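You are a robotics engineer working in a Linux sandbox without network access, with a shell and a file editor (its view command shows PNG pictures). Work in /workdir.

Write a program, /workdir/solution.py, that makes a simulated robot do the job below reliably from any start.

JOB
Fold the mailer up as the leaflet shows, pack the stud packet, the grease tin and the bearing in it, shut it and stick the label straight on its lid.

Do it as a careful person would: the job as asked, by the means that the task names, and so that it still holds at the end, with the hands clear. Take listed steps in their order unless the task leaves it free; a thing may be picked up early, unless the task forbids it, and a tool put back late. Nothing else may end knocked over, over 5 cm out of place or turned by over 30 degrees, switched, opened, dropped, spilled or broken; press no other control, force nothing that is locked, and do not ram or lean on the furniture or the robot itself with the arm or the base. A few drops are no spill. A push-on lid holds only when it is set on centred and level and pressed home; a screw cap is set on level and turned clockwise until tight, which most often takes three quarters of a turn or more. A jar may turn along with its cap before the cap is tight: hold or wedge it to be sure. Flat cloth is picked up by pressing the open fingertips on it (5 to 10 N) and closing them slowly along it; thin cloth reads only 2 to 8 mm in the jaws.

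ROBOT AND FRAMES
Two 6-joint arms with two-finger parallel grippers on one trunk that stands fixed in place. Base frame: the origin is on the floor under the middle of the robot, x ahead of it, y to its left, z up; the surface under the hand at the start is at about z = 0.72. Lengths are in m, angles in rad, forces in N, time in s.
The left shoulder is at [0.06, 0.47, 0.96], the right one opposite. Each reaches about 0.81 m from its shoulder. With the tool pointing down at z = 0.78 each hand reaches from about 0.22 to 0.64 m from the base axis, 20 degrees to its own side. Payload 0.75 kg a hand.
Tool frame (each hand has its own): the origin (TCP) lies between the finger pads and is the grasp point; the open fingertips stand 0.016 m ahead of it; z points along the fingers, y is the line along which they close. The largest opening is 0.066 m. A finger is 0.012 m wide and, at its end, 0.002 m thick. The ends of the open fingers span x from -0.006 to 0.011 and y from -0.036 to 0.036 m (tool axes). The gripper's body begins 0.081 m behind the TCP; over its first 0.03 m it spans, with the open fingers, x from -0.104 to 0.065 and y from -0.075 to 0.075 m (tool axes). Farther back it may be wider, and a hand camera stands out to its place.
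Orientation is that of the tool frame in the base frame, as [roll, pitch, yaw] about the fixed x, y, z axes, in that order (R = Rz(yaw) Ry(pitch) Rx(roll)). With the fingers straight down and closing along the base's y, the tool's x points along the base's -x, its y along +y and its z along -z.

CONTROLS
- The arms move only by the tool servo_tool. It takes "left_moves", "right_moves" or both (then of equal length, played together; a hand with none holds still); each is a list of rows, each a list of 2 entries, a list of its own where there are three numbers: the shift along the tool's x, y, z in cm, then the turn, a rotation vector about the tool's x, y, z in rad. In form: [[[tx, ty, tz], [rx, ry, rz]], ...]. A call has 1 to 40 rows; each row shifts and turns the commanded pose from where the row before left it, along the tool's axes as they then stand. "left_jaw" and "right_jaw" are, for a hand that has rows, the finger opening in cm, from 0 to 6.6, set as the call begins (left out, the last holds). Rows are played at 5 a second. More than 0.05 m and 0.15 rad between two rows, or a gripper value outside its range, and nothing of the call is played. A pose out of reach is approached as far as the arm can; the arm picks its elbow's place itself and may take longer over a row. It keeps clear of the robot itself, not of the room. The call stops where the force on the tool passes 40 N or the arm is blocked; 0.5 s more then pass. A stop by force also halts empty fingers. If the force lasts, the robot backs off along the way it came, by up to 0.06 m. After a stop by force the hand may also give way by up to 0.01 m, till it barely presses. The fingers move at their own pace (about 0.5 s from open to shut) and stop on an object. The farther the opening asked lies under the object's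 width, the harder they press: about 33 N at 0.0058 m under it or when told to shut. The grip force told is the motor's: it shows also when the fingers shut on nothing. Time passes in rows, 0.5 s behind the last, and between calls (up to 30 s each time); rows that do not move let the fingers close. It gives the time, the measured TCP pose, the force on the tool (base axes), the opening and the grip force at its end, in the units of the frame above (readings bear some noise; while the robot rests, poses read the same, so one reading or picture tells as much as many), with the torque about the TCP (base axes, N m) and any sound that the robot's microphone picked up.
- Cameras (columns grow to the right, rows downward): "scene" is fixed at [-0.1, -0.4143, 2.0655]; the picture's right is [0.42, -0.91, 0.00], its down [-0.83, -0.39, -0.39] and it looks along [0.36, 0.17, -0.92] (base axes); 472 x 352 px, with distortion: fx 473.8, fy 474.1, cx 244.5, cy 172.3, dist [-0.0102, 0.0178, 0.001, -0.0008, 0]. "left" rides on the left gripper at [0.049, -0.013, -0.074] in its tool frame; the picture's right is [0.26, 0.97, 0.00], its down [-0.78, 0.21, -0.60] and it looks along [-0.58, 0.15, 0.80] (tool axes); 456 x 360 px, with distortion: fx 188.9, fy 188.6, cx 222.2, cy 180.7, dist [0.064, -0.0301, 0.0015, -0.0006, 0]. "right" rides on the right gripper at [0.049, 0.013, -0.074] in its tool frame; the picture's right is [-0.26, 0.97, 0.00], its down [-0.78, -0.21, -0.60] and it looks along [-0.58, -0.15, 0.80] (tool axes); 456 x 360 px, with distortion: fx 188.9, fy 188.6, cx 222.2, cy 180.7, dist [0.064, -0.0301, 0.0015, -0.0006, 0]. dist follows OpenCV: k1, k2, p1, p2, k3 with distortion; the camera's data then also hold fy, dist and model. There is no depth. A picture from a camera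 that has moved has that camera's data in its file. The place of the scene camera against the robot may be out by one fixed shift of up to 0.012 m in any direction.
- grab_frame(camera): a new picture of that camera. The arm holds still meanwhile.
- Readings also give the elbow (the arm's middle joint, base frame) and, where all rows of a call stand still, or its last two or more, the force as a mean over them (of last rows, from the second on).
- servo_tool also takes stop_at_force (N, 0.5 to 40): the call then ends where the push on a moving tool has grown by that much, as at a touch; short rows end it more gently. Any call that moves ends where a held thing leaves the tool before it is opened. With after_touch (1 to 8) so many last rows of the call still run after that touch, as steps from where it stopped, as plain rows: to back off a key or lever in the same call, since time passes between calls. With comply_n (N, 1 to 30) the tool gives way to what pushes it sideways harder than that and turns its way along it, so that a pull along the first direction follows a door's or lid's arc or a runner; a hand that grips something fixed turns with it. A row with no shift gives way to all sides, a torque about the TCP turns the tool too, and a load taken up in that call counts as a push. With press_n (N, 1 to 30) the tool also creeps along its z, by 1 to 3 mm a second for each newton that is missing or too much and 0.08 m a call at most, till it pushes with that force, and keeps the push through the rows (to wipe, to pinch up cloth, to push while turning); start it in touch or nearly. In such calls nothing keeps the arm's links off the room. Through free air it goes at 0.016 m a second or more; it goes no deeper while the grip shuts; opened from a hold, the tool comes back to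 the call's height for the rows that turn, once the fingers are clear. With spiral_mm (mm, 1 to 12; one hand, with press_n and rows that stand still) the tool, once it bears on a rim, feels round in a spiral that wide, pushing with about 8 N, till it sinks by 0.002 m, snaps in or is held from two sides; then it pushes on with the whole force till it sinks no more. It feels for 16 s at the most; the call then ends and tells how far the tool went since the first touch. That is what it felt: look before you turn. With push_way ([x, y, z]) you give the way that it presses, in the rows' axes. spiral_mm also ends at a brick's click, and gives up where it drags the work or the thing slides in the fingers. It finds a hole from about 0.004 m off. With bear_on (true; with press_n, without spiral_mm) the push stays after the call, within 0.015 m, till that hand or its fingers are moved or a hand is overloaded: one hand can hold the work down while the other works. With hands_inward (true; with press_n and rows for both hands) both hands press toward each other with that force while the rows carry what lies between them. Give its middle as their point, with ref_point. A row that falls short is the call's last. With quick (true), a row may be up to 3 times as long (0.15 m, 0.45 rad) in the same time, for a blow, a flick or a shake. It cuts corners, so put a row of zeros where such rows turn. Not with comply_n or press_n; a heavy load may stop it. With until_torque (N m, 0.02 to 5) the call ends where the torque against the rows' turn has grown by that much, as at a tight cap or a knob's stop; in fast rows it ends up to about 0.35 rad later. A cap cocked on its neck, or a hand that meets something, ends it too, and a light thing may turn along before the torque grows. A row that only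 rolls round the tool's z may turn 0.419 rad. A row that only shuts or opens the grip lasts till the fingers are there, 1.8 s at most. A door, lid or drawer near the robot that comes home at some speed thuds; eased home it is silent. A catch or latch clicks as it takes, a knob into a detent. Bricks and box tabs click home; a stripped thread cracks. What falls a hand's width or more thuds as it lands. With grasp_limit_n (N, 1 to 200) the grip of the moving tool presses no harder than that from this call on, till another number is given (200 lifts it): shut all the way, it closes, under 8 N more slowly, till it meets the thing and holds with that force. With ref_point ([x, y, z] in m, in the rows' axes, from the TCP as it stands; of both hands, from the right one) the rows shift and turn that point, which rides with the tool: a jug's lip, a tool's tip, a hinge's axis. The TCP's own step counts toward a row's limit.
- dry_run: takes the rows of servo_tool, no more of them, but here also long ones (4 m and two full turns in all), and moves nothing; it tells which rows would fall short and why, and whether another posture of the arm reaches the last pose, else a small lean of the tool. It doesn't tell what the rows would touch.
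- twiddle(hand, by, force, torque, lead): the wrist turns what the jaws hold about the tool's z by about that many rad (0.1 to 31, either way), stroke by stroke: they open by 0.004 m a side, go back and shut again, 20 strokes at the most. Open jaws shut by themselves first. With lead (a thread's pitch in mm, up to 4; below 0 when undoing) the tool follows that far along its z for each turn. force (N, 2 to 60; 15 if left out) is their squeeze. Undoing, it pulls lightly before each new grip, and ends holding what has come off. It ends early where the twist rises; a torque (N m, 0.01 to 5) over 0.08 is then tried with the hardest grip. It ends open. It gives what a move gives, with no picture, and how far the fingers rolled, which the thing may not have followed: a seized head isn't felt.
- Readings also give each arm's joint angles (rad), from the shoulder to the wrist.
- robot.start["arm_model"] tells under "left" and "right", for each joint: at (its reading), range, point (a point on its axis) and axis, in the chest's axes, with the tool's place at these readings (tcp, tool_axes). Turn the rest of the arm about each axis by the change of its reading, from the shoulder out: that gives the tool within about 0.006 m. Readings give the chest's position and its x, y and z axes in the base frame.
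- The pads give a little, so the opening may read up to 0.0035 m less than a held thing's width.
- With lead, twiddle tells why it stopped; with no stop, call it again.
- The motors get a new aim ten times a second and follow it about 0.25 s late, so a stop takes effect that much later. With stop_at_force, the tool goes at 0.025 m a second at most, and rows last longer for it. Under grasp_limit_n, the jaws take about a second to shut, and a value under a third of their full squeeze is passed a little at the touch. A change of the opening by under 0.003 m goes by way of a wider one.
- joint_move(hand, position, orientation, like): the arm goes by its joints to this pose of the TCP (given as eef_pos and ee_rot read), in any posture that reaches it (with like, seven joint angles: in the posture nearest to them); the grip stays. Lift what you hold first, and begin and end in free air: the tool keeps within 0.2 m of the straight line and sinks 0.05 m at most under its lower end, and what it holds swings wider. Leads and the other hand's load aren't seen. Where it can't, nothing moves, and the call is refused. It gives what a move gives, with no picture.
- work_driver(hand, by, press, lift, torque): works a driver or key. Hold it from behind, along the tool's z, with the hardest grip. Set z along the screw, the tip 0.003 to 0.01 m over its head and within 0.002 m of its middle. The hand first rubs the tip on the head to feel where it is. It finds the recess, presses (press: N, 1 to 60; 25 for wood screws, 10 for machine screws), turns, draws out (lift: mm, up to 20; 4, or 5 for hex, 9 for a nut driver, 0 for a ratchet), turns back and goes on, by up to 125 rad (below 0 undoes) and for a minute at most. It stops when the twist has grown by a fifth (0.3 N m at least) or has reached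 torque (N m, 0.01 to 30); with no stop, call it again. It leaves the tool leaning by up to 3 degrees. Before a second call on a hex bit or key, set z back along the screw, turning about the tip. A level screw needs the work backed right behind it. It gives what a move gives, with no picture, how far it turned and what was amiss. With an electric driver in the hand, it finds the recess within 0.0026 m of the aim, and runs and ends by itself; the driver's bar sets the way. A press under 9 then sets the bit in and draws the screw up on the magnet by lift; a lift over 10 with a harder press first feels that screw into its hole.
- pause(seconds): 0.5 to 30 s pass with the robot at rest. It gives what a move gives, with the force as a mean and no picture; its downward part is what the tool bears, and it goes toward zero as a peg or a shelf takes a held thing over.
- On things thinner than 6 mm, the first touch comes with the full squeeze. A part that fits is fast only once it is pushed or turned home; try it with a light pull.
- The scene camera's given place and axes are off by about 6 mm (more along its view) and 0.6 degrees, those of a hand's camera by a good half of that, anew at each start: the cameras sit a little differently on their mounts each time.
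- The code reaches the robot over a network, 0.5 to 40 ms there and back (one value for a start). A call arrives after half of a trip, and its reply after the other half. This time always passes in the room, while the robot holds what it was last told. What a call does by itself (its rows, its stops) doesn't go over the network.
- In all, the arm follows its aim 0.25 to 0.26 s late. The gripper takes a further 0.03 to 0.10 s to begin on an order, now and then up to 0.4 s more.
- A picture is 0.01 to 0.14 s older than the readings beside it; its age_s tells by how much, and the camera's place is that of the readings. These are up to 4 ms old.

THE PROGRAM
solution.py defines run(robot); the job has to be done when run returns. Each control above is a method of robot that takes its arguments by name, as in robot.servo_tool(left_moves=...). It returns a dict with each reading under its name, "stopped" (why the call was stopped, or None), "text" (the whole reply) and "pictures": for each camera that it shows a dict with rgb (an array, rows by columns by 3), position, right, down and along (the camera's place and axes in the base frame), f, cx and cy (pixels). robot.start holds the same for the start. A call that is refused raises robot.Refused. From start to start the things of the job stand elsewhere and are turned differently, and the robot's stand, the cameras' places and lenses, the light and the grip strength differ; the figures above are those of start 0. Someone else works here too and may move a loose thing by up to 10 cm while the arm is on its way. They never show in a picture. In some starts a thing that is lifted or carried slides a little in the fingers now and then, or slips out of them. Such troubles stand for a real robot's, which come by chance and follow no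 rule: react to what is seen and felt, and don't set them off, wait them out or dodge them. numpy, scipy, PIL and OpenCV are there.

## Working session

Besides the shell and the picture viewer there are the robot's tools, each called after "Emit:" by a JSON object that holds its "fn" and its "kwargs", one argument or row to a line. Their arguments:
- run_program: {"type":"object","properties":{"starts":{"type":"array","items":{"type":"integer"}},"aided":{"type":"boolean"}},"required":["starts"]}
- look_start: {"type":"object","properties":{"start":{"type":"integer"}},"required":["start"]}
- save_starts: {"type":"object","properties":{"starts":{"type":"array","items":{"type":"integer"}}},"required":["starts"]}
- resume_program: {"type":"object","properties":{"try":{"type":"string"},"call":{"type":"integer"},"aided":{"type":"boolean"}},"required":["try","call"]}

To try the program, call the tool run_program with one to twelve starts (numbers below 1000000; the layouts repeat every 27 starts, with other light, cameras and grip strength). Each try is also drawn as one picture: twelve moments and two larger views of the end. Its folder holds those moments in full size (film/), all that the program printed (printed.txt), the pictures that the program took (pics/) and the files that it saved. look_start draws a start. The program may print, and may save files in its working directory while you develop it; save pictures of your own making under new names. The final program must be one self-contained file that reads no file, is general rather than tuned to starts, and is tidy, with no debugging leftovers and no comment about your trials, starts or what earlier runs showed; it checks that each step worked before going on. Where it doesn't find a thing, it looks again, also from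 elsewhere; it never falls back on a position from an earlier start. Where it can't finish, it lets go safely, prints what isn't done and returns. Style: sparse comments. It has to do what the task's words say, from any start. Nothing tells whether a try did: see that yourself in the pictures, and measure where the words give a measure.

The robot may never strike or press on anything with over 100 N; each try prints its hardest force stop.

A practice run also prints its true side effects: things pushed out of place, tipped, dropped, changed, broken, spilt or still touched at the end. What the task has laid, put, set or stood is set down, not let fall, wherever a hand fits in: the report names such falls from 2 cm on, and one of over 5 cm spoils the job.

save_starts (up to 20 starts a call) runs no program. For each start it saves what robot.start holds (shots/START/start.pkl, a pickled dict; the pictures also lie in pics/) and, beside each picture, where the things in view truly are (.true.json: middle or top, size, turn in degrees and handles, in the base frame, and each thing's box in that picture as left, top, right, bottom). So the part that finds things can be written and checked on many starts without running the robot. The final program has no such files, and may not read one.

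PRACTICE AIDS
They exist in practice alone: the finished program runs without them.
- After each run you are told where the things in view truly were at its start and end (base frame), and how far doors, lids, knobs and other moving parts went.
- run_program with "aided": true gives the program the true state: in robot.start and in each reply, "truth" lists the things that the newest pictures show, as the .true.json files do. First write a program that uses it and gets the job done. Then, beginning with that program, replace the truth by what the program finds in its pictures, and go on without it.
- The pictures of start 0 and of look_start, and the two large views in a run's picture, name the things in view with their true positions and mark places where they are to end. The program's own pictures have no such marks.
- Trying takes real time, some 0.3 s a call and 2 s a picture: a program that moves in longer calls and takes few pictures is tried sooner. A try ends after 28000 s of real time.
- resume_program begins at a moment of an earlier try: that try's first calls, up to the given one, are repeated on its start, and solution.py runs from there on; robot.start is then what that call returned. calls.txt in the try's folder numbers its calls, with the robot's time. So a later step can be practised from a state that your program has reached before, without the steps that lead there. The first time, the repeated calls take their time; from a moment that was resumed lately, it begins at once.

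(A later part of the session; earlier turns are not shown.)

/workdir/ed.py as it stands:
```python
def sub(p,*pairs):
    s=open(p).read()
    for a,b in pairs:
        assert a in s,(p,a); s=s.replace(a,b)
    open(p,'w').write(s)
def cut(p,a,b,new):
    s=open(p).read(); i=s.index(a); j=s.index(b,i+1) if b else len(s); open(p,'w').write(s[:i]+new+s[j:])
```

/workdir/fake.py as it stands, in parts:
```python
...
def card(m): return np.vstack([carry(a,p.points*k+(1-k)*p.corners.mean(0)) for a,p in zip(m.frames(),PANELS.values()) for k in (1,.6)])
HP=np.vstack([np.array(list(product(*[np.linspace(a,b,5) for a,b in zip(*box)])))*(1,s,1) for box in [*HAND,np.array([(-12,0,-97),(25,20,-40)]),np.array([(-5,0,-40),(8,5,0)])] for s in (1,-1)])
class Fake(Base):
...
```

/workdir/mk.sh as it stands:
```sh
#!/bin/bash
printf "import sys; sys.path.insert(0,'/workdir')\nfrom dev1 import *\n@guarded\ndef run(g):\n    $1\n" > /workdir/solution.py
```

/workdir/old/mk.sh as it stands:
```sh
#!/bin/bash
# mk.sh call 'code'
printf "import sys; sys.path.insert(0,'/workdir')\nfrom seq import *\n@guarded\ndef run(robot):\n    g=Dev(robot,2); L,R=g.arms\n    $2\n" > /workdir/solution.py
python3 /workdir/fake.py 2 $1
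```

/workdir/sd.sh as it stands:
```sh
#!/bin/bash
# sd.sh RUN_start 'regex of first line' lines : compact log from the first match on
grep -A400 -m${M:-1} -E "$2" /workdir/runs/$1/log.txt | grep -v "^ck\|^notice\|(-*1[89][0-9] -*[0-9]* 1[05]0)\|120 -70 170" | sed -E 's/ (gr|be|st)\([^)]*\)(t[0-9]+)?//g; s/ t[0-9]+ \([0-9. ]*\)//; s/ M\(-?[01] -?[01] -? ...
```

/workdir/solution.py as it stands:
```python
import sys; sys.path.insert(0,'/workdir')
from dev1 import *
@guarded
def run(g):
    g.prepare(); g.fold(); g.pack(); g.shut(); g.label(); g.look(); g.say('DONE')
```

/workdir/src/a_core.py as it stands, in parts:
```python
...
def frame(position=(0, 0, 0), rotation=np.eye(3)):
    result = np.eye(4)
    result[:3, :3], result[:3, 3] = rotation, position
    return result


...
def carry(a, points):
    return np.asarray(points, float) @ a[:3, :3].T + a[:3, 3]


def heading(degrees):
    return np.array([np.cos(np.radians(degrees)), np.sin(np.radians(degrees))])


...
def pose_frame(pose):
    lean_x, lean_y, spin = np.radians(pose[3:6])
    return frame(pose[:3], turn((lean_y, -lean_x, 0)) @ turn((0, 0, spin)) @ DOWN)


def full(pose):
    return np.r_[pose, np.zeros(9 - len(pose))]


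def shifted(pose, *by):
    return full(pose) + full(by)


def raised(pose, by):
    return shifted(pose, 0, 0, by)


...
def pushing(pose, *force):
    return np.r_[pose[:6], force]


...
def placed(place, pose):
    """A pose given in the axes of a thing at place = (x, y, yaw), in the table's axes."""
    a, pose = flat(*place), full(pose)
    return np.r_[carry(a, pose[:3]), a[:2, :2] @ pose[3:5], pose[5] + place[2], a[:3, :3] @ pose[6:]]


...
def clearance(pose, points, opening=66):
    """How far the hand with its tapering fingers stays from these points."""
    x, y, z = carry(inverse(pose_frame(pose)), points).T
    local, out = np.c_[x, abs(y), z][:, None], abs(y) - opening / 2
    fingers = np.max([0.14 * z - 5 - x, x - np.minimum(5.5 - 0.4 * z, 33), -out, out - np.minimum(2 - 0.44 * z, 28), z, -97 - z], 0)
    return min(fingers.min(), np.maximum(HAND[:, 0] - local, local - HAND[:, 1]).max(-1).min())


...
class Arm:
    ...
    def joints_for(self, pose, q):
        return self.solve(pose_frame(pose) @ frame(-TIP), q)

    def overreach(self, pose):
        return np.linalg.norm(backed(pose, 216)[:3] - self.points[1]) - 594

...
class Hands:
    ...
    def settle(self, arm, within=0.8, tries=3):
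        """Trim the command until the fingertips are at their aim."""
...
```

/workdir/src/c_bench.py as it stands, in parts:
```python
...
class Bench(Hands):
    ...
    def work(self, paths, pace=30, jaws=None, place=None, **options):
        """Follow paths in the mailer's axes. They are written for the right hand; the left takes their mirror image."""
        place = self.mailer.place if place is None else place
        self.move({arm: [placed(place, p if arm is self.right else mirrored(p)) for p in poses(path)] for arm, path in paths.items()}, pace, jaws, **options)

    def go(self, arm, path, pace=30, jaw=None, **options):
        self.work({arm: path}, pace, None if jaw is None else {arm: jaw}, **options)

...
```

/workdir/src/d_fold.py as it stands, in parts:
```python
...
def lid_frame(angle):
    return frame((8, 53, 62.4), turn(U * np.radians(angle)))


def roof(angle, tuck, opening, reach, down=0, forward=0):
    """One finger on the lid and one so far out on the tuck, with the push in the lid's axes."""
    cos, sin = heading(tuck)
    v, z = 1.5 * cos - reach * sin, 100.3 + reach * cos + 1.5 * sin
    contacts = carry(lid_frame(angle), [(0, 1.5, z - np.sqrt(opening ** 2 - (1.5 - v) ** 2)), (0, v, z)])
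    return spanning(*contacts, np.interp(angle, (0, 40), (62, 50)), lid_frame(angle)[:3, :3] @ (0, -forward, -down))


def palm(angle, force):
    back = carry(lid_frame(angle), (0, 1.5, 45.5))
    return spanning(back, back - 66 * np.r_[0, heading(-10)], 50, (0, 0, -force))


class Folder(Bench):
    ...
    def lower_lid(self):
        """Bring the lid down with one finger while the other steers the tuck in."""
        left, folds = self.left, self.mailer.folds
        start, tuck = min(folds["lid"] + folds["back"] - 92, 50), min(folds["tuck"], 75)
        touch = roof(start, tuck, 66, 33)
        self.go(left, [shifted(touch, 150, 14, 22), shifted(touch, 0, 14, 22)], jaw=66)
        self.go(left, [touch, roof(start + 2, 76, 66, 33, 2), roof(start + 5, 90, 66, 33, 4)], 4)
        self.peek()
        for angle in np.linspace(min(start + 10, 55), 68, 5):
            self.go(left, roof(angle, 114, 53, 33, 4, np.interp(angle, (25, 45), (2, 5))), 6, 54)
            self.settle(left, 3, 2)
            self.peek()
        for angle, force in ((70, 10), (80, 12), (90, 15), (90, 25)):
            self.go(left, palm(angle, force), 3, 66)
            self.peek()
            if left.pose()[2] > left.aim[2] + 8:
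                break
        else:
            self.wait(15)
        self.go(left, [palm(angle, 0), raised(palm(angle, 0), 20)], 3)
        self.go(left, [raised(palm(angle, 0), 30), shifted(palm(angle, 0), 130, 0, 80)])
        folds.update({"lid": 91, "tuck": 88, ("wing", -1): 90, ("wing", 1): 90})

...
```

```bash
cd /workdir && cat dry.py fake.py; cat src/e_pack.py src/f_label.py
```

```text
from fake import *
for st in map(int,sys.argv[2:]) if sys.argv[2:] else range(27):
    g=Fake(st); t=time.time()
    try:
        g.prepare()
        if sys.argv[1]=='all': g.fold()
        else: g.mailer.folds.update(back=87,front=87,tuck=64)
        g.pack(); g.shut(); g.label(); g.both(raised(WATCH, 50))
    except (SystemExit,Failed) as e: print('EXC',e)
    print(st,*g.notes,round(time.time()-t)); g.report()
"""ideal robot for dry runs: reach, joint rates, room clearance, swept volume"""
import sys; sys.path.insert(0,'/workdir')
from dev1 import *
import off,lay
ROOMP=np.vstack([grid([STAND_X],np.arange(-600,601,10),z).reshape(-1,3) for z in (53,73,93,113)])
WALLP=np.vstack([grid([655],np.arange(-600,601,20),z).reshape(-1,3) for z in range(0,300,20)])
NEIGH=np.vstack([grid(range(230,491,10),range(350,500,10),z).reshape(-1,3) for z in (15,30,45)])
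import e_pack; e_pack.spot=lambda *a:(1,np.zeros(3))
def upper(pose,pts):
    local=carry(inverse(pose_frame(pose)),pts)[:,None].repeat(4,1); local[...,1]=np.abs(local[...,1]); H=HAND
    return np.maximum(H[:,0]-local,local-H[:,1]).max(-1).min()
def card(m): return np.vstack([carry(a,p.points*k+(1-k)*p.corners.mean(0)) for a,p in zip(m.frames(),PANELS.values()) for k in (1,.6)])
HP=np.vstack([np.array(list(product(*[np.linspace(a,b,5) for a,b in zip(*box)])))*(1,s,1) for box in [*HAND,np.array([(-12,0,-97),(25,20,-40)]),np.array([(-5,0,-40),(8,5,0)])] for s in (1,-1)])
class Fake(Base):
    def __init__(s,st):
        class R: start=off.start(st); Refused=KeyError
        super().__init__(R); s.T=lay.truth(st); s.rows=0; s.trace=[]; s.n=0; s.pics=0; s.notes=[]
    def call(s,control,**k):
        s.n+=1; s.clicks+=1; s.rows+=2.5+max(len(k.get(h+'_moves',[])) for h in ('left','right'))+5*k.get('seconds',0)
        for a in s.arms:
            a.q=a.aim_q
            if a.name+'_jaw' in k: a.opening={5:59.5,0:38}.get(k[a.name+'_jaw'],10*k[a.name+'_jaw'])
        s.reply={'stopped':None,'text':''}; return s.reply
    def move(s,paths,pace=30,jaws=None,**k):
        who='/'.join(x.name for x in traceback.extract_stack()[1:-1] if x.name not in ('go','work','both','achieve','step','<lambda>','grip','shoot','attempt','in_place','fold'))
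        for a,j in (jaws or {}).items(): a.jaw=j
        if paths:
            try: pl=s.plan({a:poses(p) for a,p in paths.items()},pace)
            except Failed as e: print('FAIL',who,e); raise
            for a,rows in pl.items():
                q0=a.aim_q
                C=card(s.mailer); o=s.other(a)
                for i,(p,q) in enumerate(rows): s.trace.append((who,a.name,p,q,np.abs(q-q0).max(),getattr(a,'jaw',66),upper(p,C),clearance(p,carry(pose_frame(pl[o][i][0] if o in pl else o.aim),HP),getattr(a,'jaw',66)))); q0=q
        return super().move(paths,pace,jaws,**k)
    def shoot(s,*a): s.pics+=len(a); return [None]
    def look(s,*h,**k):
        m=s.mailer; m.hunt=m.gauge=lambda *a:None; m.fit=lambda *a:1
        m.folds.update({n:10 for n in h if not m.folds[n]}); m.lifted=lambda n:m.folds[n]>0
        return super().look(*h,**k)
    def calibrate(s,place,lift):
        for v in VIEWS: s.both(raised(v,lift),place=place)
        if lift: s.mailer.place=lay.xy(s.T['mailer'])
    def notice(s,shot,name,xs,ys):
        if name not in s.things: s.things[name]=lay.xy(s.T[name])
        return True
    def measure_label(s): s.travel(s.right, placed(s.things['label'], (0, -10, 150, 0, 0, 90))); return 75
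    def peek(s,*a): pass
    def label_grasp(s,h):
        l,p=super().label_grasp(h); st=carry(inverse(flat(*s.things['label'])),STAND)-h*Z; s.notes.append('L'+f((l,p[1],p[4],*[min(clearance(shifted(p,u),P,LABEL_JAW) for u in (0,10)) for P in (st,FEEDER)]))); return l,p
    def label_on(s,p): return np.zeros(3)
    def recover(s): traceback.print_exc(limit=0); raise SystemExit
    def packed(s,n): super().packed(n); return True
    def pick(s,n,l,a): r=super().pick(n,l,a); s.notes.append(n[:2]+r[0].name[0]+f((r[1],r[0].aim[5]))); return r
    def park(s,n): super().park(n); s.notes.append('>'+f(s.things[n][1:]))
    def report(s):
        W={}
        for who,h,p,q,d,j,c,o in s.trace: W.setdefault((who,h),[]).append((clearance(p,STAND,j),clearance(p,WALLP,j),clearance(p,NEIGH,j),np.degrees(q[4]),175-np.degrees(np.abs(q[[3,5]]).max()),-np.degrees(d),np.degrees(q[2]),c,o))
        for k,v in W.items():
            m=np.min(v,0)
            if (m<(4,5,0,13,12,-30,20,6,10)).any(): print(k,f(m))
        print('time',s.rows/5,'calls',s.n,'pics',s.pics)
from d_fold import *

WIDTHS = {"grease tin": 45, "bearing": 42, "stud packet": 36}
THING_VIEWS = [(270, 70, 205), (430, 70, 205), (430, 250, 205), (270, 250, 205), (480, 380, 190), (350, 160, 190), (250, 350, 190),
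               (430, -100, 205), (270, -100, 205), (235, 160, 190), (235, 10, 190), (480, 160, 170), (350, 300, 170)]
PARKING = [(582, 250), (582, 315), (582, 380)]
RELAYS = {"left": [(x, y) for x in (470, 400) for y in (270, 200)], "right": [(x, y) for x in (330, 400) for y in (10, 80)]}
# Where each thing is set down in the mailer, in the left hand's axes, and the v at which it passes the rim.
BERTHS = {"grease tin": (-22, -2, -20), "bearing": (-10, -23, -20), "stud packet": (29, -2, -11)}
UPRIGHT = (0, 8, 270)


def bounds(x, y):
    """Points on the wall and on the part of the table that is someone else's; both lie beyond a thing at x, y."""
    wall, line = max(WALL_X, x + 28), max(350, y + 50 if x < 520 else 0)
    blocks = ([wall], range(-300, 481, 15), 260), (range(500, 650, 15), [480], 260), (range(200, 490, 12), np.arange(line, 440, 12), 60)
    return np.vstack([grid(xs, ys, z).reshape(-1, 3) for xs, ys, top in blocks for z in range(15, top, 20)])


def footprint(name):
    if name == "stud packet":
        return grid(np.linspace(-35, 35, 11), np.linspace(-18, 18, 6), 14).reshape(-1, 3)
    return np.array([(*(radius * heading(angle)), 14) for radius in (8, 15, 22) for angle in range(0, 360, 15)])


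class Packer(Folder):
    def obstacles(self, name):
        card = np.vstack([carry(a, panel.points) for a, panel in zip(self.mailer.frames(), PANELS.values())])
        others = [carry(flat(*self.things[other]), footprint(other)) for other in WIDTHS if other != name]
        return np.vstack([STAND, bounds(*self.things[name][:2]), card[card[:, 2] > 10], *others])

    def stances(self, arm, point, leans, obstacles, z=5, opening=66):
        """Poses of the hand round a point on the table, each with the cost of its being cramped and its lean."""
        away = bearing(point - arm.points[1, :2])
        for spin in away + np.arange(-140, 141, 10):
            for lean in leans:
                pose = full((*point, z, *(lean * heading(spin)), spin))
                if arm.overreach(pose) < 0:
                    room = min(clearance(backed(pose, by), obstacles, opening) for by in (0, 40))
                    if room > 0:
                        yield 4 * max(12 - room, 0), lean, pose

    def feasible(self, arm, path, obstacles, opening=66):
        try:
            return all(q[4] > 0.19 and clearance(pose, obstacles, opening) > 0 for pose, q in self.plan({arm: poses(path)}, 30)[arm][2:])
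        except Failed:
            return False

    def choose_grasp(self, name, leans, arms):
        x, y, yaw = self.things[name]
        obstacles, options = self.obstacles(name), []
        for arm in arms:
            for cost, lean, pose in self.stances(arm, (x, y), leans, obstacles):
                askew = abs(wrap(pose[5] - yaw, 180)) * (name == "stud packet")
                if askew < 28:
                    options.append((cost + askew + abs(lean - leans[0]) + ((pose[5] - arm.aim[5]) / 35) ** 2 + 80 * (arm is self.right), arm, lean, pose))
        for _, arm, lean, pose in sorted(options, key=lambda option: option[0]):
            if self.feasible(arm, self.route(arm, backed(pose, 90)) + [pose], obstacles):
                return arm, lean, pose
        return None

    def rake(self, name):
        """Draw a thing that can't be grasped toward the open table under the shut fingertips."""
        way = unit((400, 0.7 * self.things[name][1] - 30) - self.things[name][:2])
        point, obstacles = self.things[name][:2] + 8 * way, self.obstacles(name)
        options = [(cost + lean, arm, pose, easing) for arm in self.arms for easing in (0.3, 0.2, 0)
                   for cost, lean, pose in self.stances(arm, point, range(0, 60, 4), obstacles, 16, 0)]
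        for _, arm, pose, easing in sorted(options, key=lambda option: option[0]):
            end = shifted(pose, *(65 * way), 0, *(-easing * pose[3:5]))
            if self.feasible(arm, self.route(arm, raised(end, 60)) + [raised(pose, 15), pose, end], obstacles, 0):
                self.travel(arm, raised(end, 60), 0)
                self.move({arm: [raised(pose, 15), pose, pushing(pose, 0, 0, -8), pushing(end, *(3 * way), -8), end, raised(end, 60)]}, 6)
                self.things[name] = self.things[name] + (*(65 * way), 0)
                return
        raise Failed(f"the {name} can't be reached")

    def holding(self, arm, name):
        return -8 < arm.opening - WIDTHS[name] < 4

    def close_in(self, arm, name, grasp):
        """Bring the open fingers down round a thing, looking on the way. Tells whether it has stayed in its place."""
        self.travel(arm, backed(grasp, 90))
        for distance in (24, 0, 0):
            before, seen = self.things[name], name in self.glance(arm)
            grasp = np.r_[self.things[name][:2], grasp[2:]]
            if not seen or np.abs(wrap(self.things[name] - before)).max() > 9 or not self.feasible(arm, grasp, STAND):
                self.move({arm: backed(arm.aim, max(85 - arm.aim[2], 0))}, 15)
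                if not seen:
                    self.find_things(name)
                return False
            self.move({arm: backed(grasp, distance)}, 15)
        return True

    def pick(self, name, leans, arms):
        """Grasp a thing. Tells the hand and its lean."""
        for _ in range(7):
            choice = self.choose_grasp(name, leans, arms)
            if not choice:
                self.rake(name)
                continue
            arm, lean, grasp = choice
            if self.close_in(arm, name, grasp):
                self.grip(arm, 0)
                if not self.holding(arm, name):
                    raise Failed(f"the {name} isn't in the fingers")
                return arm, lean
        raise Failed(f"the {name} isn't where it was seen")

    def bear(self, arm, name, path):
        """Carry a thing along a path. On trouble go back the same way, down to where it was taken up if it is still held."""
        path = [arm.aim] + path
        try:
            self.move({arm: path[1:]}, 17)
            if not self.holding(arm, name):
                raise Failed(f"the {name} has slipped out")
        except Failed:
            reached = np.argmin([np.linalg.norm((pose - arm.aim)[:3]) for pose in path])
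            self.move({arm: path[not self.holding(arm, name):max(reached, 2)][::-1]}, 17)
            raise

    def find_things(self, *names):
        self.survey(names, THING_VIEWS, (-300, 450))

    def glance(self, arm):
        shot, = self.shoot(arm)
        return [name for name in WIDTHS if self.notice_again(shot, name)]

    def free_spots(self, name, spots):
        return [spot for spot in spots if all(np.linalg.norm(self.things[other][:2] - spot) > 58 for other in WIDTHS if other != name)]

    def strays(self):
        """The things that lie in the way, those nearest to the parking spots first."""
        names = [name for name in WIDTHS if self.things[name][0] < 570 or self.things[name][1] < 235]
        return sorted(names, key=lambda name: np.linalg.norm(PARKING - self.things[name][:2], axis=1).min())

    def park(self, name):
        arm, lean = self.pick(name, (0, -15, -30, 12, 22, 30, 38, 45), self.arms)
        obstacles, start, options = self.obstacles(name), raised(arm.aim, 25), []
        for spot in self.free_spots(name, PARKING + RELAYS[arm.name]):
            for cost, _, pose in self.stances(arm, spot, [lean], obstacles):
                cost += abs(pose[5] - start[5]) / 15 + max(lean - abs(pose[5] + 20) / 2, 0) + 200 * (spot not in PARKING)
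                options.append((cost + (abs(wrap(pose[5] - 30, 180)) / 3 - pose[1] / 10) * (name == "stud packet"), pose))
        for _, pose in sorted(options, key=lambda option: option[0]):
            gate = np.minimum(pose[:2], (520, 270))
            path = [start, np.r_[gate, raised(pose, 25)[2:]], raised(pose, 25), raised(pose, 1)]
            away = [backed(pose, 90), (gate[0], pose[1], 125, 0, 0, pose[5])]
            if self.feasible(arm, path + away, obstacles):
                self.bear(arm, name, path)
                self.grip(arm, 66)
                self.things[name] = pose[[0, 1, 5]]
                self.move({arm: away})
                if name not in self.glance(arm):
                    self.find_things(name)
                return
        raise Failed(f"there is no room to put the {name} aside")

    def clear_table(self):
        self.find_things(*WIDTHS)
        for _ in range(12):
            if not self.strays():
                return
            try:
                self.park(self.strays()[0])
            except Failed:
                self.recover()
                self.find_things(*WIDTHS)
        raise Failed("there is no room to fold the mailer")

    def berth(self, name):
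        """Where a thing lies in the mailer, in the left hand's axes, or None if it lies outside."""
        u, v = relative(self.mailer.place, self.things[name][:2])[:2]
        return (-u, v) if abs(u) < 80 and abs(v) < 50 else None

    def put_in(self, name):
        """Set a thing down in the mailer, clear of the others and of where the wings and the tuck will come down."""
        def way_in(u, v):
            return [(170, -42, 90, 0, 28, 270), (u, -42, 90, 0, 28, 270), (u, entry - 3, 88, 0, 30, 270), (u, entry, 52, 0, 28, 270),
                    (u, min(v, entry + 4), 32, 0, 18, 270), (u, v, 10, *UPRIGHT)]

        left, (u, v, entry) = self.left, BERTHS[name]
        self.retire(self.right)
        if self.berth(name):
            self.go(left, way_in(*np.clip(self.berth(name), (-36, -24), (36, 6))), 16, WIDTHS[name] + 14)
            self.grip(left, 0)
            self.go(left, [(u, v, 14, *UPRIGHT), (u, v, 10, *UPRIGHT)], 8)
        else:
            self.pick(name, (-8, 0, -15, 8), [left])
            lifted = raised(left.aim, 25)
            clear = np.r_[max(lifted[0] - 30, 340), min(lifted[1], self.mailer.place[1] + 230), lifted[2:]]
            way = [(225, 60, 30, 0, 0, 250), (190, -30, 30, *UPRIGHT)] + way_in(u, v)
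            self.bear(left, name, [lifted, clear] + [placed(self.mailer.place, mirrored(pose)) for pose in way])
            self.wait(0.5)
        if name == "bearing":
            self.go(left, (-22, -19, 12, *UPRIGHT))
            u, v = -22, -19
        self.grip(left, WIDTHS[name] + 6)
        if name == "grease tin":
            self.go(left, [(u, v, 28, *UPRIGHT), (u, -32, 28, *UPRIGHT)], 10)
            self.go(left, [(u, -32, 10, *UPRIGHT), (u, 7, 10, 0, 14, 270), (u, -10, 12, *UPRIGHT)], 8, 24)
        self.go(left, [(u, min(v, -5), 24, *UPRIGHT)] + way_in(u, v)[-2:0:-1], 15)

    def packed(self, name):
        left = self.left
        self.go(left, [(np.clip(-relative(self.mailer.place, left.aim)[0], 0, 200), -50, 110, 0, 25, 270), (0, -50, 110, 0, 25, 270)], jaw=66)
        shot, = self.shoot(left)
        self.go(left, (170, -50, 140, 0, 20, 270))
        self.look()
        score, place = spot(shot, name, (-66, 66), (-36, 36), flat(*self.mailer.place) @ frame(19 * Z))
        if score < 0.65:
            return False
        self.things[name] = placed(self.mailer.place, (*place[:2], 0, 0, 0, place[2]))[[0, 1, 5]]
        u, v = self.berth(name)
        return {"grease tin": u < -12 and v > 18, "bearing": u < -11}.get(name, True)

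    def pack(self):
        for name in WIDTHS:
            self.attempt(f"the {name} isn't packed", lambda: self.put_in(name), lambda: self.packed(name), 6)
from e_pack import *

LABEL_VIEWS = [(270, -400, 260), (270, -500, 260), (350, -330, 230), (350, -560, 230), (230, -450, 220)]
LABEL_U, LABEL_V, LID_Z = 20, -1, 62
LABEL_JAW = 18
FEEDER = np.vstack([grid(range(0, 61, 2), range(-14, 10, 2), z).reshape(-1, 3) for z in (0, -4, -8)])


class Labeller(Bench):
    def find_label(self):
        self.survey(["label"], LABEL_VIEWS, (-680, -200))

    def measure_label(self):
        """The height of the label on the feeder, with its place seen from close above."""
        for _ in range(4):
            before = self.things["label"]
            self.travel(self.right, placed(before, (0, -10, 150, 0, 0, 90)))
            shot, = self.shoot(self.right)
            if not self.notice_again(shot, "label"):
                self.find_label()
                continue
            self.things["label"], height, share = fit_label(shot, self.things["label"], frame(HEIGHTS["label"] * Z))
            if share > 0.6 and np.abs(self.things["label"] - before).max() < 20:
                return HEIGHTS["label"] + height
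        raise Failed("the label wasn't seen clearly")

    def label_grasp(self, height):
        """A pinch from the side on the label's free corner that fits between the feeder and the robot's stand, and its lean."""
        stand = carry(inverse(flat(*self.things["label"])), STAND) - height * Z
        points, options = np.r_[FEEDER, stand[np.abs(stand).max(1) < 200]], []
        for lean, angle, v in product((50, 45, 40, 35, 30), range(0, 30, 4), (-28, -30, -32)):
            square = full((16, v, 1, -lean, 0, 90))
            grasp = swung(square, square[:3], pose_frame(square)[:3, 1], angle)
            room = min(clearance(shifted(grasp, u), points, LABEL_JAW) for u in (0, 10))
            options.append((min(room, 6) + min(room, 2) + lean / 4.5 - angle / 15, lean, grasp))
        return max(options, key=lambda option: option[0])[1:]

    def peel(self):
        """Take the label off the feeder. Tells the hand's pose against the label when that slopes by 20 degrees."""
        right, height = self.right, self.measure_label()
        (lean, grasp), place = self.label_grasp(height), self.things["label"]
        pinch = raised(grasp, height)
        self.go(right, [shifted(pinch, 10, 5, 70), shifted(pinch, 10, 0, 16)], 12, LABEL_JAW, place=place)
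        self.settle(right, 1.5)
        self.go(right, shifted(pinch, 10), 4, place=place)
        self.settle(right, 1)
        self.go(right, pinch, 3, place=place)
        self.grip(right, 0)
        self.go(right, swung(raised(pinch, 15), raised(pinch, 15)[:3], V, 50 - lean), 2, place=place)
        pinch = swung(pinch, pinch[:3], V, 50 - lean)
        self.go(right, [shifted(pinch, 0, 8, 40), shifted(pinch, 0, 10, 80)], 3.5, place=place)
        return swung(grasp, grasp[:3], V, 70 - lean)

    def label_on(self, plane):
        """The place of the peeled label on a plane in the mailer's axes, by the left camera."""
        shot, = self.shoot(self.left)
        plane = flat(*self.mailer.place) @ plane
        score, place = spot(shot, "peeled label", (-30, 30), (-30, 30), plane)
        return fit_label(shot, place, plane)[0] if score > 0.5 else None

    def lay_label(self):
        left, right = self.arms
        laying = shifted(self.peel(), LABEL_U - 1, LABEL_V, LID_Z - 1)
        self.go(right, shifted(laying, 170, 0, 110), 15)
        self.work({right: [raised(laying, 60), raised(laying, 24)], left: (60, 0, 130, -6, 0, 180)}, 12)
        self.settle(right, 1)
        error = self.label_on(frame((LABEL_U, LABEL_V, LID_Z + 15), turn(-V * np.radians(24))))
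        if error is None:
            raise Failed("the label isn't in the fingers")
        laying = swung(shifted(laying, 2 - error[0], -error[1]), (LABEL_U, LABEL_V, 0), Z, -error[2])
        self.go(right, raised(laying, 20), 4)
        pin = full((18 - LABEL_U, LABEL_V, LID_Z, -25, 0, 180))
        self.go(right, raised(laying, 8), 2)
        self.go(left, raised(pin, 30), jaw=0)
        self.go(left, [pin, pushing(pin, 0, 0, -5)], 4)
        self.go(right, raised(laying, 11), jaw=8)
        self.go(right, shifted(laying, 25, 0, 11), 2)
        self.go(right, [shifted(laying, 50, 0, 40), shifted(laying, 150, 0, 90)])
        self.go(left, raised(pin, 15), 5)

    def press_label(self):
        for u in (-17, 0, 17):
            dab = full((-LABEL_U - u, LABEL_V, LID_Z, -12, 0, 180))
            for opening in (0, 32, 62):
                self.go(self.left, raised(dab, 14), jaw=opening)
                self.go(self.left, [dab] + [pushing(dab, 0, 0, -8)] * 5 + [dab, raised(dab, 14)], 5)

    def label_error(self):
        self.travel(self.left, placed(self.mailer.place, mirrored((10, 0, 140, -12, 0, 180))))
        return self.label_on(frame((LABEL_U, LABEL_V, LID_Z)))

    def label(self):
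        self.achieve("the label isn't on the lid", self.lay_label, lambda: self.label_error() is not None)
        self.press_label()
        error = self.label_error()
        if error is None or np.any(np.abs(error) > (10, 10, 5)):
            raise Failed("the label isn't straight on the lid")
```

```bash
cd /workdir && cat > t_stop.py <<'E'
from fake import *
g=Fake(3); g.mailer.place=np.array([388.,55,-90])
m=g.mailer; m.folds.update(back=90,front=88,tuck=64)
for s in (1,-1): m.folds.update({('outer',s):90,('top',s):88,('inner',s):90,('front ear',s):90,('back ear',s):90,('wing',s):88})
C=[]
for l in range(0,91,15): m.folds['lid']=l; C.append(card(m))
C=np.vstack(C)
a=g.right
q0=a.joints_for(placed(m.place,WATCH),a.q)[0]
res=[]
for u in (20,35,50,65):
  for z in (20,40):
    best=[]
    for lean in (30,40,50,60,70):
      for yaw in (8,14,20,28,36):
        for spin in (90,135,180,225,270):
          p=full((u,59,z,*(-lean*heading(yaw)),spin+yaw))
          w=placed(m.place,p); q=q0
          for pp in np.linspace(placed(m.place,WATCH),w,8): q,miss=a.joints_for(pp,q)
          far=C[np.linalg.norm(C-p[:3],axis=1)>25]
          low=carry(pose_frame(p),HP)[:,2].min()
          c=clearance(p,far,0)
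          if miss<1 and q[4]>.25 and c>-1 and low>5: best.append((round(c,1),lean,yaw,spin,round(low),round(a.overreach(w)),np.degrees(q[3:]).round()))
    print(u,z,*sorted(best,key=lambda b:-b[0])[:3],sep='\n   ')
print(np.degrees(a.limits))
E
python3 t_stop.py
```

```text
20
   20
   (np.float64(138.8), 30, 8, 180, 16, -27, array([ 31.,  51., -69.]))
   (np.float64(128.5), 30, 14, 180, 16, -18, array([ 31.,  57., -74.]))
   (np.float64(126.8), 30, 8, 90, 18, -27, array([31., 52., 20.]))
20
   40
   (np.float64(148.8), 30, 8, 180, 36, -28, array([ 30.,  53., -68.]))
   (np.float64(138.5), 30, 14, 180, 36, -19, array([ 30.,  58., -73.]))
   (np.float64(136.8), 30, 8, 90, 38, -28, array([30., 53., 21.]))
35
   20
   (np.float64(134.3), 30, 28, 135, 15, -4, array([ 31.,  70., -41.]))
   (np.float64(125.9), 30, 8, 180, 16, -38, array([ 32.,  50., -72.]))
   (np.float64(122.3), 30, 28, 225, 15, -4, array([  31.,   68., -131.]))
35
   40
   (np.float64(141.4), 30, 28, 135, 35, -4, array([ 31.,  71., -40.]))
   (np.float64(135.9), 30, 8, 180, 36, -38, array([ 31.,  51., -71.]))
   (np.float64(129.4), 30, 28, 225, 35, -4, array([  31.,   70., -130.]))
50
   20
   (np.float64(121.2), 30, 28, 135, 15, -14, array([ 32.,  67., -44.]))
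   (np.float64(113.1), 30, 8, 180, 16, -48, array([ 33.,  48., -75.]))
   (np.float64(109.2), 30, 28, 225, 15, -14, array([  32.,   66., -134.]))
50
   40
   (np.float64(145.2), 30, 36, 135, 35, 1, array([ 31.,  78., -47.]))
   (np.float64(133.2), 30, 36, 225, 35, 1, array([  31.,   76., -138.]))
   (np.float64(128.3), 30, 28, 135, 35, -14, array([ 32.,  68., -43.]))
65
   20
   (np.float64(124.5), 30, 36, 135, 15, -8, array([ 31.,  73., -51.]))
   (np.float64(112.5), 30, 36, 225, 15, -8, array([  32.,   72., -141.]))
   (np.float64(108.1), 30, 28, 135, 15, -23, array([ 33.,  65., -47.]))
65
   40
   (np.float64(131.6), 30, 36, 135, 35, -9, array([ 31.,  75., -50.]))
   (np.float64(119.6), 30, 36, 225, 35, -9, array([  31.,   73., -141.]))
   (np.float64(115.2), 30, 28, 135, 35, -24, array([ 32.,  66., -46.]))
[[-175.  175.]
 [-104.   70.]
 [   2.  178.]
 [-175.  175.]
 [-105.  126.]
 [-175.  175.]]
```

```bash
cd /workdir && sed -i 's/C-p\[:3\]/C-w[:3]/; s/c=clearance(p,far,0)/c=float(clearance(w,far,0))/' t_stop.py && python3 t_stop.py | head -34
```

```text
20
   20
20
   40
   (-1.0, 60, 20, 225, 29, -28, array([  70.,   62., -156.]))
35
   20
   (0.3, 60, 20, 225, 9, -33, array([  71.,   62., -160.]))
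35
   40
   (1.0, 50, 28, 225, 33, -13, array([  54.,   69., -148.]))
   (0.6, 70, 20, 225, 11, -34, array([  81.,   68., -167.]))
   (0.5, 60, 20, 225, 29, -37, array([  70.,   62., -159.]))
50
   20
   (3.6, 50, 28, 225, 13, -19, array([  55.,   68., -152.]))
   (0.7, 60, 20, 225, 9, -41, array([  72.,   62., -163.]))
   (-0.6, 50, 20, 225, 13, -41, array([  60.,   58., -154.]))
50
   40
   (5.1, 60, 28, 225, 29, -20, array([  65.,   72., -158.]))
   (3.7, 50, 28, 225, 33, -21, array([  55.,   68., -151.]))
   (3.7, 60, 28, 180, 27, -20, array([  65.,   72., -112.]))
65
   20
   (4.2, 40, 36, 225, 14, -8, array([  42.,   74., -148.]))
   (3.8, 60, 28, 225, 9, -24, array([  65.,   72., -162.]))
   (3.7, 50, 28, 225, 13, -27, array([  56.,   67., -155.]))
65
   40
   (5.1, 50, 36, 225, 33, -7, array([  51.,   78., -153.]))
   (4.3, 40, 36, 225, 34, -9, array([  42.,   75., -147.]))
   (4.0, 60, 28, 225, 29, -27, array([  65.,   72., -161.]))
[[-175.  175.]
```

```bash
cd /workdir && python3 - <<'E'
from ed import *
p='src/d_fold.py'
sub(p,("frame((8, 53, 62.4)","frame((-8, 53, 62.4)"),
("""        left, folds = self.left, self.mailer.folds
        start, tuck = min(folds["lid"] + folds["back"] - 92, 50), min(folds["tuck"], 75)
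        touch = roof(start, tuck, 66, 33)
""","""        (left, right), folds = self.arms, self.mailer.folds
        start, tuck = min(folds["lid"] + folds["back"] - 92, 50), min(folds["tuck"], 75)
        pin, touch = (84, 0, 63.5, -45, 0, 90), roof(start, tuck, 66, 33)
        self.go(right, [shifted(pin, 90, 0, 50), shifted(pin, 12, 0, 10), shifted(pin, 1, 0, 4)], 20, 0)
        self.settle(right)
        self.go(right, [pin, pushing(pin, 0, 0, -12), pushing(pin, 0, 0, -24)], 4)
"""),
("""        self.go(left, [raised(palm(angle, 0), 30), shifted(palm(angle, 0), 130, 0, 80)])
""","""        self.work({left: [raised(palm(angle, 0), 30), shifted(palm(angle, 0), 130, 0, 80)], right: [shifted(pin, 2, 0, 8), shifted(pin, 90, 0, 50)]})
"""),
("self.go(left, roof(angle, 114, 53, 33, 4, np.interp(angle, (25, 45), (2, 5))), 6, 54)","self.go(left, roof(angle, 114, 53, 33, 5, np.interp(angle, (25, 45), (0, 3))), 6, 54)"),
("self.settle(left, 3, 2)","self.settle(left, 2.5, 2)"))
E
python3 dry.py no 3; ./mk.sh "g.load('073_start3',557); g.lower_lid(); g.look('lid','tuck')"
```

```text
3 grl(12 2) >(315 53) bel(0 54) >(380 -140) stl(12 -114) >(250 57) grl(-8 -127) bel(-8 -150) stl(-15 -123) L(30 -32 -21 5 5) 8
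('pack/put_in/bear', 'left') (27 10 45 29 41 -11 56 -7 153)
('shut/crease_lid', 'left') (102 23 88 49 85 -7 53 -8 83)
('shut/lower_lid', 'left') (98 49 84 26 19 -13 69 -11 56)
time 391.7 calls 160 pics 44
```

Emit:
{"fn": "resume_program", "kwargs": {
  "try": "073_start3",
  "call": 557,
  "aided": true
}}

```text
start 3: the program ran to its end; ended at 1032 s after 21 calls; force stops 0; side effects: kit box lid is still touched; kit box flap is still touched; kit box right roll is still touched; picture: runs/074_start3/film.png
truly, at the start (base frame, m): mailer middle [0.33, -0.152, 0.721], turned -88.0 degrees; stud packet middle [0.259, 0.191, 0.728], turned -110.0 degrees; mailer inside top [0.334, -0.152, 0.723], turned -88.0 degrees; grease tin middle [0.545, 0.089, 0.728], turned 156.0 degrees; bearing middle [0.472, 0.043, 0.728], turned 2.0 degrees; label middle [0.25, -0.481, 0.795], turned -111.0 degrees; mailer left inner wall middle [0.325, 0.034, 0.721], turned to -0.0 degrees (shut 90.0, open 0.0); mailer left wall top middle [0.326, 0.001, 0.721], turned to -0.0 degrees (shut 90.0, open 0.0); mailer left outer wall middle [0.327, -0.033, 0.721], turned to -0.0 degrees (shut 90.0, open 0.0); mailer left back ear middle [0.408, -0.042, 0.721], turned to 0.0 degrees (shut 90.0, open 0.0); mailer right back ear middle [0.414, -0.257, 0.721], turned to 0.0 degrees (shut 90.0, open 0.0); mailer left front ear middle [0.246, -0.047, 0.721], turned to -0.0 degrees (shut 90.0, open 0.0); mailer right lid wing middle [0.495, -0.246, 0.721], turned to 0.0 degrees (shut 90.0, open 0.0); mailer right outer wall middle [0.334, -0.271, 0.721], turned to -0.0 degrees (shut 90.0, open 0.0); mailer right wall top middle [0.335, -0.305, 0.721], turned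 to -0.0 degrees (shut 90.0, open 0.0); leaflet middle [0.575, -0.486, 0.863], turned -101.0 degrees
truly, at the end (base frame, m): mailer middle [0.371, 0.051, 0.721], turned -87.0 degrees; stud packet middle [0.372, 0.077, 0.731], turned 6.0 degrees; mailer inside top [0.375, 0.051, 0.723], turned -87.0 degrees; grease tin middle [0.4, 0.026, 0.731], turned 146.0 degrees; bearing middle [0.357, 0.025, 0.731], turned -120.0 degrees; label middle [0.25, -0.481, 0.795], turned -111.0 degrees; mailer right wall top middle [0.376, -0.034, 0.783], turned to 86.4 degrees (shut 90.0, open 0.0); mailer tuck flap middle [0.342, 0.049, 0.823], turned to 119.9 degrees (shut 90.0, open 0.0); mailer lid middle [0.385, 0.051, 0.816], turned to 46.4 degrees (shut 90.0, open 0.0); mailer right lid wing middle [0.374, -0.025, 0.8], turned to 93.3 degrees (shut 90.0, open 0.0); mailer right outer wall middle [0.376, -0.037, 0.752], turned to 89.9 degrees (shut 90.0, open 0.0); mailer right inner wall middle [0.376, -0.03, 0.753], turned to 92.9 degrees (shut 90.0, open 0.0); mailer right back ear middle [0.404, -0.033, 0.75], turned to 89.5 degrees (shut 90.0, open 0.0); mailer right front ear middle [0.346, -0.036, 0.751], turned to 89.5 degrees (shut 90.0, open 0.0); mailer left lid wing middle [0.366, 0.126, 0.8], turned to 94.8 degrees (shut 90.0, open 0.0); mailer front wall middle [0.319, 0.048, 0.752], turned to 88.6 degrees (shut 90.0, open 0.0)
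truly, parts that move: mailer left inner wall turns from 90 (shut) to 0 (open) degrees: -0 at the start, -0 to 114.5 on the way, 94.1 at the end; mailer left wall top turns from 90 (shut) to 0 (open) degrees: -0 at the start, -0.5 to 89.3 on the way, 85.1 at the end; mailer left outer wall turns from 90 (shut) to 0 (open) degrees: -0 at the start, -0.1 to 90.7 on the way, 89.6 at the end; mailer left back ear turns from 90 (shut) to 0 (open) degrees: 0 at the start, -3.3 to 164.5 on the way, 89.5 at the end; mailer right back ear turns from 90 (shut) to 0 (open) degrees: 0 at the start, -3.3 to 154.4 on the way, 89.5 at the end; mailer left front ear turns from 90 (shut) to 0 (open) degrees: -0 at the start, -11 to 172 on the way, 89.4 at the end; mailer right lid wing turns from 90 (shut) to 0 (open) degrees: 0 at the start, -6.3 to 172 on the way, 93.3 at the end; mailer right outer wall turns from 90 (shut) to 0 (open) degrees: -0 at the start, -3.7 to 90.4 on the way, 89.9 at the end
```

```bash
cd /workdir && d=$(ls runs | tail -1); echo $d; ./sd.sh $d '^#558' 30
```

```text
074_start3
#558 R(85 0 68) e(1 -1 -1) F(4 -3 2) bw=91 fw=89 llw=95 l=17 rbe=90 rfe=89 riw=93 rlw=93 row=90 rwt=86 tf=62 
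#559 R(85 0 68) e(-2 1 0) F(2 -5 1) 
#560 R(85 0 68) e(0 1 -1) F(-2 4 -2) 
#561 R(85 0 68) e(0 0 -1) F(-4 5 -3) 
#562 R(84 0 64) e(1 0 0) F(1 -1 22) 
#563 L(8 32 167) e(3 -2 0) F(-4 -5 2) 
#564 L(8 13 128) e(2 -2 -3) F(4 4 1) lwt=85 l=24 tf=90 
#566 L(8 11 119) e(2 -3 -2) F(3 2 2) o55 l=31 tf=114 
#567 L(8 11 119) e(2 -3 -1) F(4 2 0) o55 
#568 L(8 11 119) e(1 -3 0) F(5 3 1) o54 tf=111 
#570 L(8 2 111) e(-1 -2 -1) F(5 3 1) o54 l=36 tf=114 
#571 L(8 2 111) e(-3 -1 -1) F(-1 -3 4) o54 
#572 L(8 2 111) e(-2 0 -3) F(-4 -4 4) o54 tf=117 
#574 L(8 -6 101) e(-1 3 -1) F(4 4 1) o54 l=41 tf=120 
#575 L(8 -6 101) e(-2 2 0) F(2 3 0) o54 tf=118 
#576 L(8 -6 101) e(-2 3 0) F(-2 1 6) o54 
#578 L(8 -12 90) e(-1 5 5) F(0 0 1) o54 l=46 
  !#578 stopped in row 3 (left hand): the held thing left the tool; the commanded pose is now the measured one
EXC Failed('stopped in row 3 (left hand): the held thing left the tool; the commanded pose is now the measured one') [('
```

```bash
cd /workdir && python3 - <<'E'
from ed import *
p='src/d_fold.py'
sub(p,("roof(angle, 114, 53, 33, 5, np.interp(angle, (25, 45), (0, 3)))","roof(angle, 113, 53, 33, 4, np.interp(angle, (25, 45), (0, 6)))"),
("self.settle(left, 2.5, 2)","self.settle(left, 4, 2)"))
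E
```

```text
(no output)
```

Emit:
{"fn": "resume_program", "kwargs": {
  "try": "073_start3",
  "call": 557,
  "aided": true
}}

```text
start 3: the program ran to its end; ended at 1061 s after 36 calls; force stops 0; side effects: none; picture: runs/075_start3/film.png
truly, at the start (base frame, m): mailer middle [0.33, -0.152, 0.721], turned -88.0 degrees; stud packet middle [0.259, 0.191, 0.728], turned -110.0 degrees; mailer inside top [0.334, -0.152, 0.723], turned -88.0 degrees; grease tin middle [0.545, 0.089, 0.728], turned 156.0 degrees; bearing middle [0.472, 0.043, 0.728], turned 2.0 degrees; label middle [0.25, -0.481, 0.795], turned -111.0 degrees; mailer left inner wall middle [0.325, 0.034, 0.721], turned to -0.0 degrees (shut 90.0, open 0.0); mailer left wall top middle [0.326, 0.001, 0.721], turned to -0.0 degrees (shut 90.0, open 0.0); mailer left outer wall middle [0.327, -0.033, 0.721], turned to -0.0 degrees (shut 90.0, open 0.0); mailer left back ear middle [0.408, -0.042, 0.721], turned to 0.0 degrees (shut 90.0, open 0.0); mailer right back ear middle [0.414, -0.257, 0.721], turned to 0.0 degrees (shut 90.0, open 0.0); mailer left front ear middle [0.246, -0.047, 0.721], turned to -0.0 degrees (shut 90.0, open 0.0); mailer right lid wing middle [0.495, -0.246, 0.721], turned to 0.0 degrees (shut 90.0, open 0.0); mailer right outer wall middle [0.334, -0.271, 0.721], turned to -0.0 degrees (shut 90.0, open 0.0); mailer right wall top middle [0.335, -0.305, 0.721], turned to -0.0 degrees (shut 90.0, open 0.0); leaflet middle [0.575, -0.486, 0.863], turned -101.0 degrees
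truly, at the end (base frame, m): label middle [0.25, -0.481, 0.795], turned -111.0 degrees; mailer left wall top middle [0.369, 0.134, 0.783], turned to 85.1 degrees (shut 90.0, open 0.0); mailer right wall top middle [0.375, -0.036, 0.783], turned to 86.5 degrees (shut 90.0, open 0.0); mailer right outer wall middle [0.375, -0.039, 0.752], turned to 89.5 degrees (shut 90.0, open 0.0); mailer left outer wall middle [0.369, 0.138, 0.752], turned to 89.6 degrees (shut 90.0, open 0.0); mailer right inner wall middle [0.375, -0.032, 0.753], turned to 92.8 degrees (shut 90.0, open 0.0); mailer left inner wall middle [0.369, 0.13, 0.753], turned to 94.2 degrees (shut 90.0, open 0.0); mailer right lid wing middle [0.376, -0.027, 0.758], turned to 93.3 degrees (shut 90.0, open 0.0); mailer left lid wing middle [0.37, 0.124, 0.758], turned to 94.8 degrees (shut 90.0, open 0.0); mailer lid middle [0.372, 0.049, 0.78], turned to 91.4 degrees (shut 90.0, open 0.0); mailer tuck flap middle [0.323, 0.047, 0.751], turned to 88.1 degrees (shut 90.0, open 0.0); mailer back wall middle [0.422, 0.051, 0.752], turned to 91.3 degrees (shut 90.0, open 0.0); mailer front wall middle [0.319, 0.047, 0.752], turned to 87.1 degrees (shut 90.0, open 0.0); spacer bush middle [0.358, 0.5, 0.731], turned -90.0 degrees; punch plate middle [0.258, 0.51, 0.746], turned -90.0 degrees; spacer bush middle [0.358, 0.57, 0.731], turned -90.0 degrees
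truly, parts that move: mailer left inner wall turns from 90 (shut) to 0 (open) degrees: -0 at the start, -0 to 94.2 on the way, 94.2 at the end; mailer left wall top turns from 90 (shut) to 0 (open) degrees: -0 at the start, -0 to 85.2 on the way, 85.1 at the end; mailer left outer wall turns from 90 (shut) to 0 (open) degrees: -0 at the start, -0 to 89.6 on the way, 89.6 at the end; mailer left back ear turns from 90 (shut) to 0 (open) degrees: 0 at the start, 0 to 0 on the way, 0 at the end; mailer right back ear turns from 90 (shut) to 0 (open) degrees: 0 at the start, 0 to 0 on the way, 0 at the end; mailer left front ear turns from 90 (shut) to 0 (open) degrees: -0 at the start, -0 to 89.4 on the way, 89.4 at the end; mailer right lid wing turns from 90 (shut) to 0 (open) degrees: 0 at the start, 0 to 93.3 on the way, 93.3 at the end; mailer right outer wall turns from 90 (shut) to 0 (open) degrees: -0 at the start, -0 to 90.3 on the way, 89.5 at the end
```

```bash
cd /workdir && d=$(ls runs | tail -1); echo $d; ./sd.sh $d '^#562' 30
```

```text
075_start3
#562 L(8 32 167) e(4 -4 1) F(-4 -5 2) 
#563 L(8 13 128) e(1 -1 -3) F(4 4 0) lwt=85 l=24 tf=90 
#565 L(8 11 120) e(2 -3 -1) F(1 3 2) o54 l=31 tf=112 
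#566 L(8 11 120) e(2 -4 -1) F(3 3 1) o55 
#567 L(8 11 120) e(2 -3 -1) F(5 0 2) o55 
#569 L(8 1 111) e(1 -4 -2) F(4 3 1) o55 l=38 
#570 L(8 1 111) e(1 -4 -2) F(-1 -2 1) o54 
#571 L(8 1 111) e(1 -3 -2) F(-1 -2 1) o54 
#573 L(8 -7 101) e(0 -1 0) F(4 4 1) o54 l=44 tf=114 
#575 L(8 -13 90) e(0 0 0) F(1 2 3) o54 l=54 
#577 L(8 -16 78) e(0 -1 -1) F(1 -1 8) o54 l=66 
#579 L(8 -21 89) e(-4 1 -6) F(-2 -1 6) l=75 tf=100 
#581 L(8 -23 81) e(-3 -3 -9) F(0 1 8) l=91 tf=88 
#583 L(8 -24 73) e(-1 -3 -2) F(-1 -1 16) 
#585 L(8 -24 73) e(-1 -3 -3) F(0 0 24) 
#587 
#588 L(8 -24 93) e(1 -2 -1) F(2 3 -4) 
#589 L(-122 -24 153) e(1 0 2) F(2 4 -2) R(174 0 114) e(0 1 0) F(-2 3 -2) lfe=89 liw=94 low=90 
look#593 (374 49 -88) e(-1 0 0) l 91/85 tf 88
```

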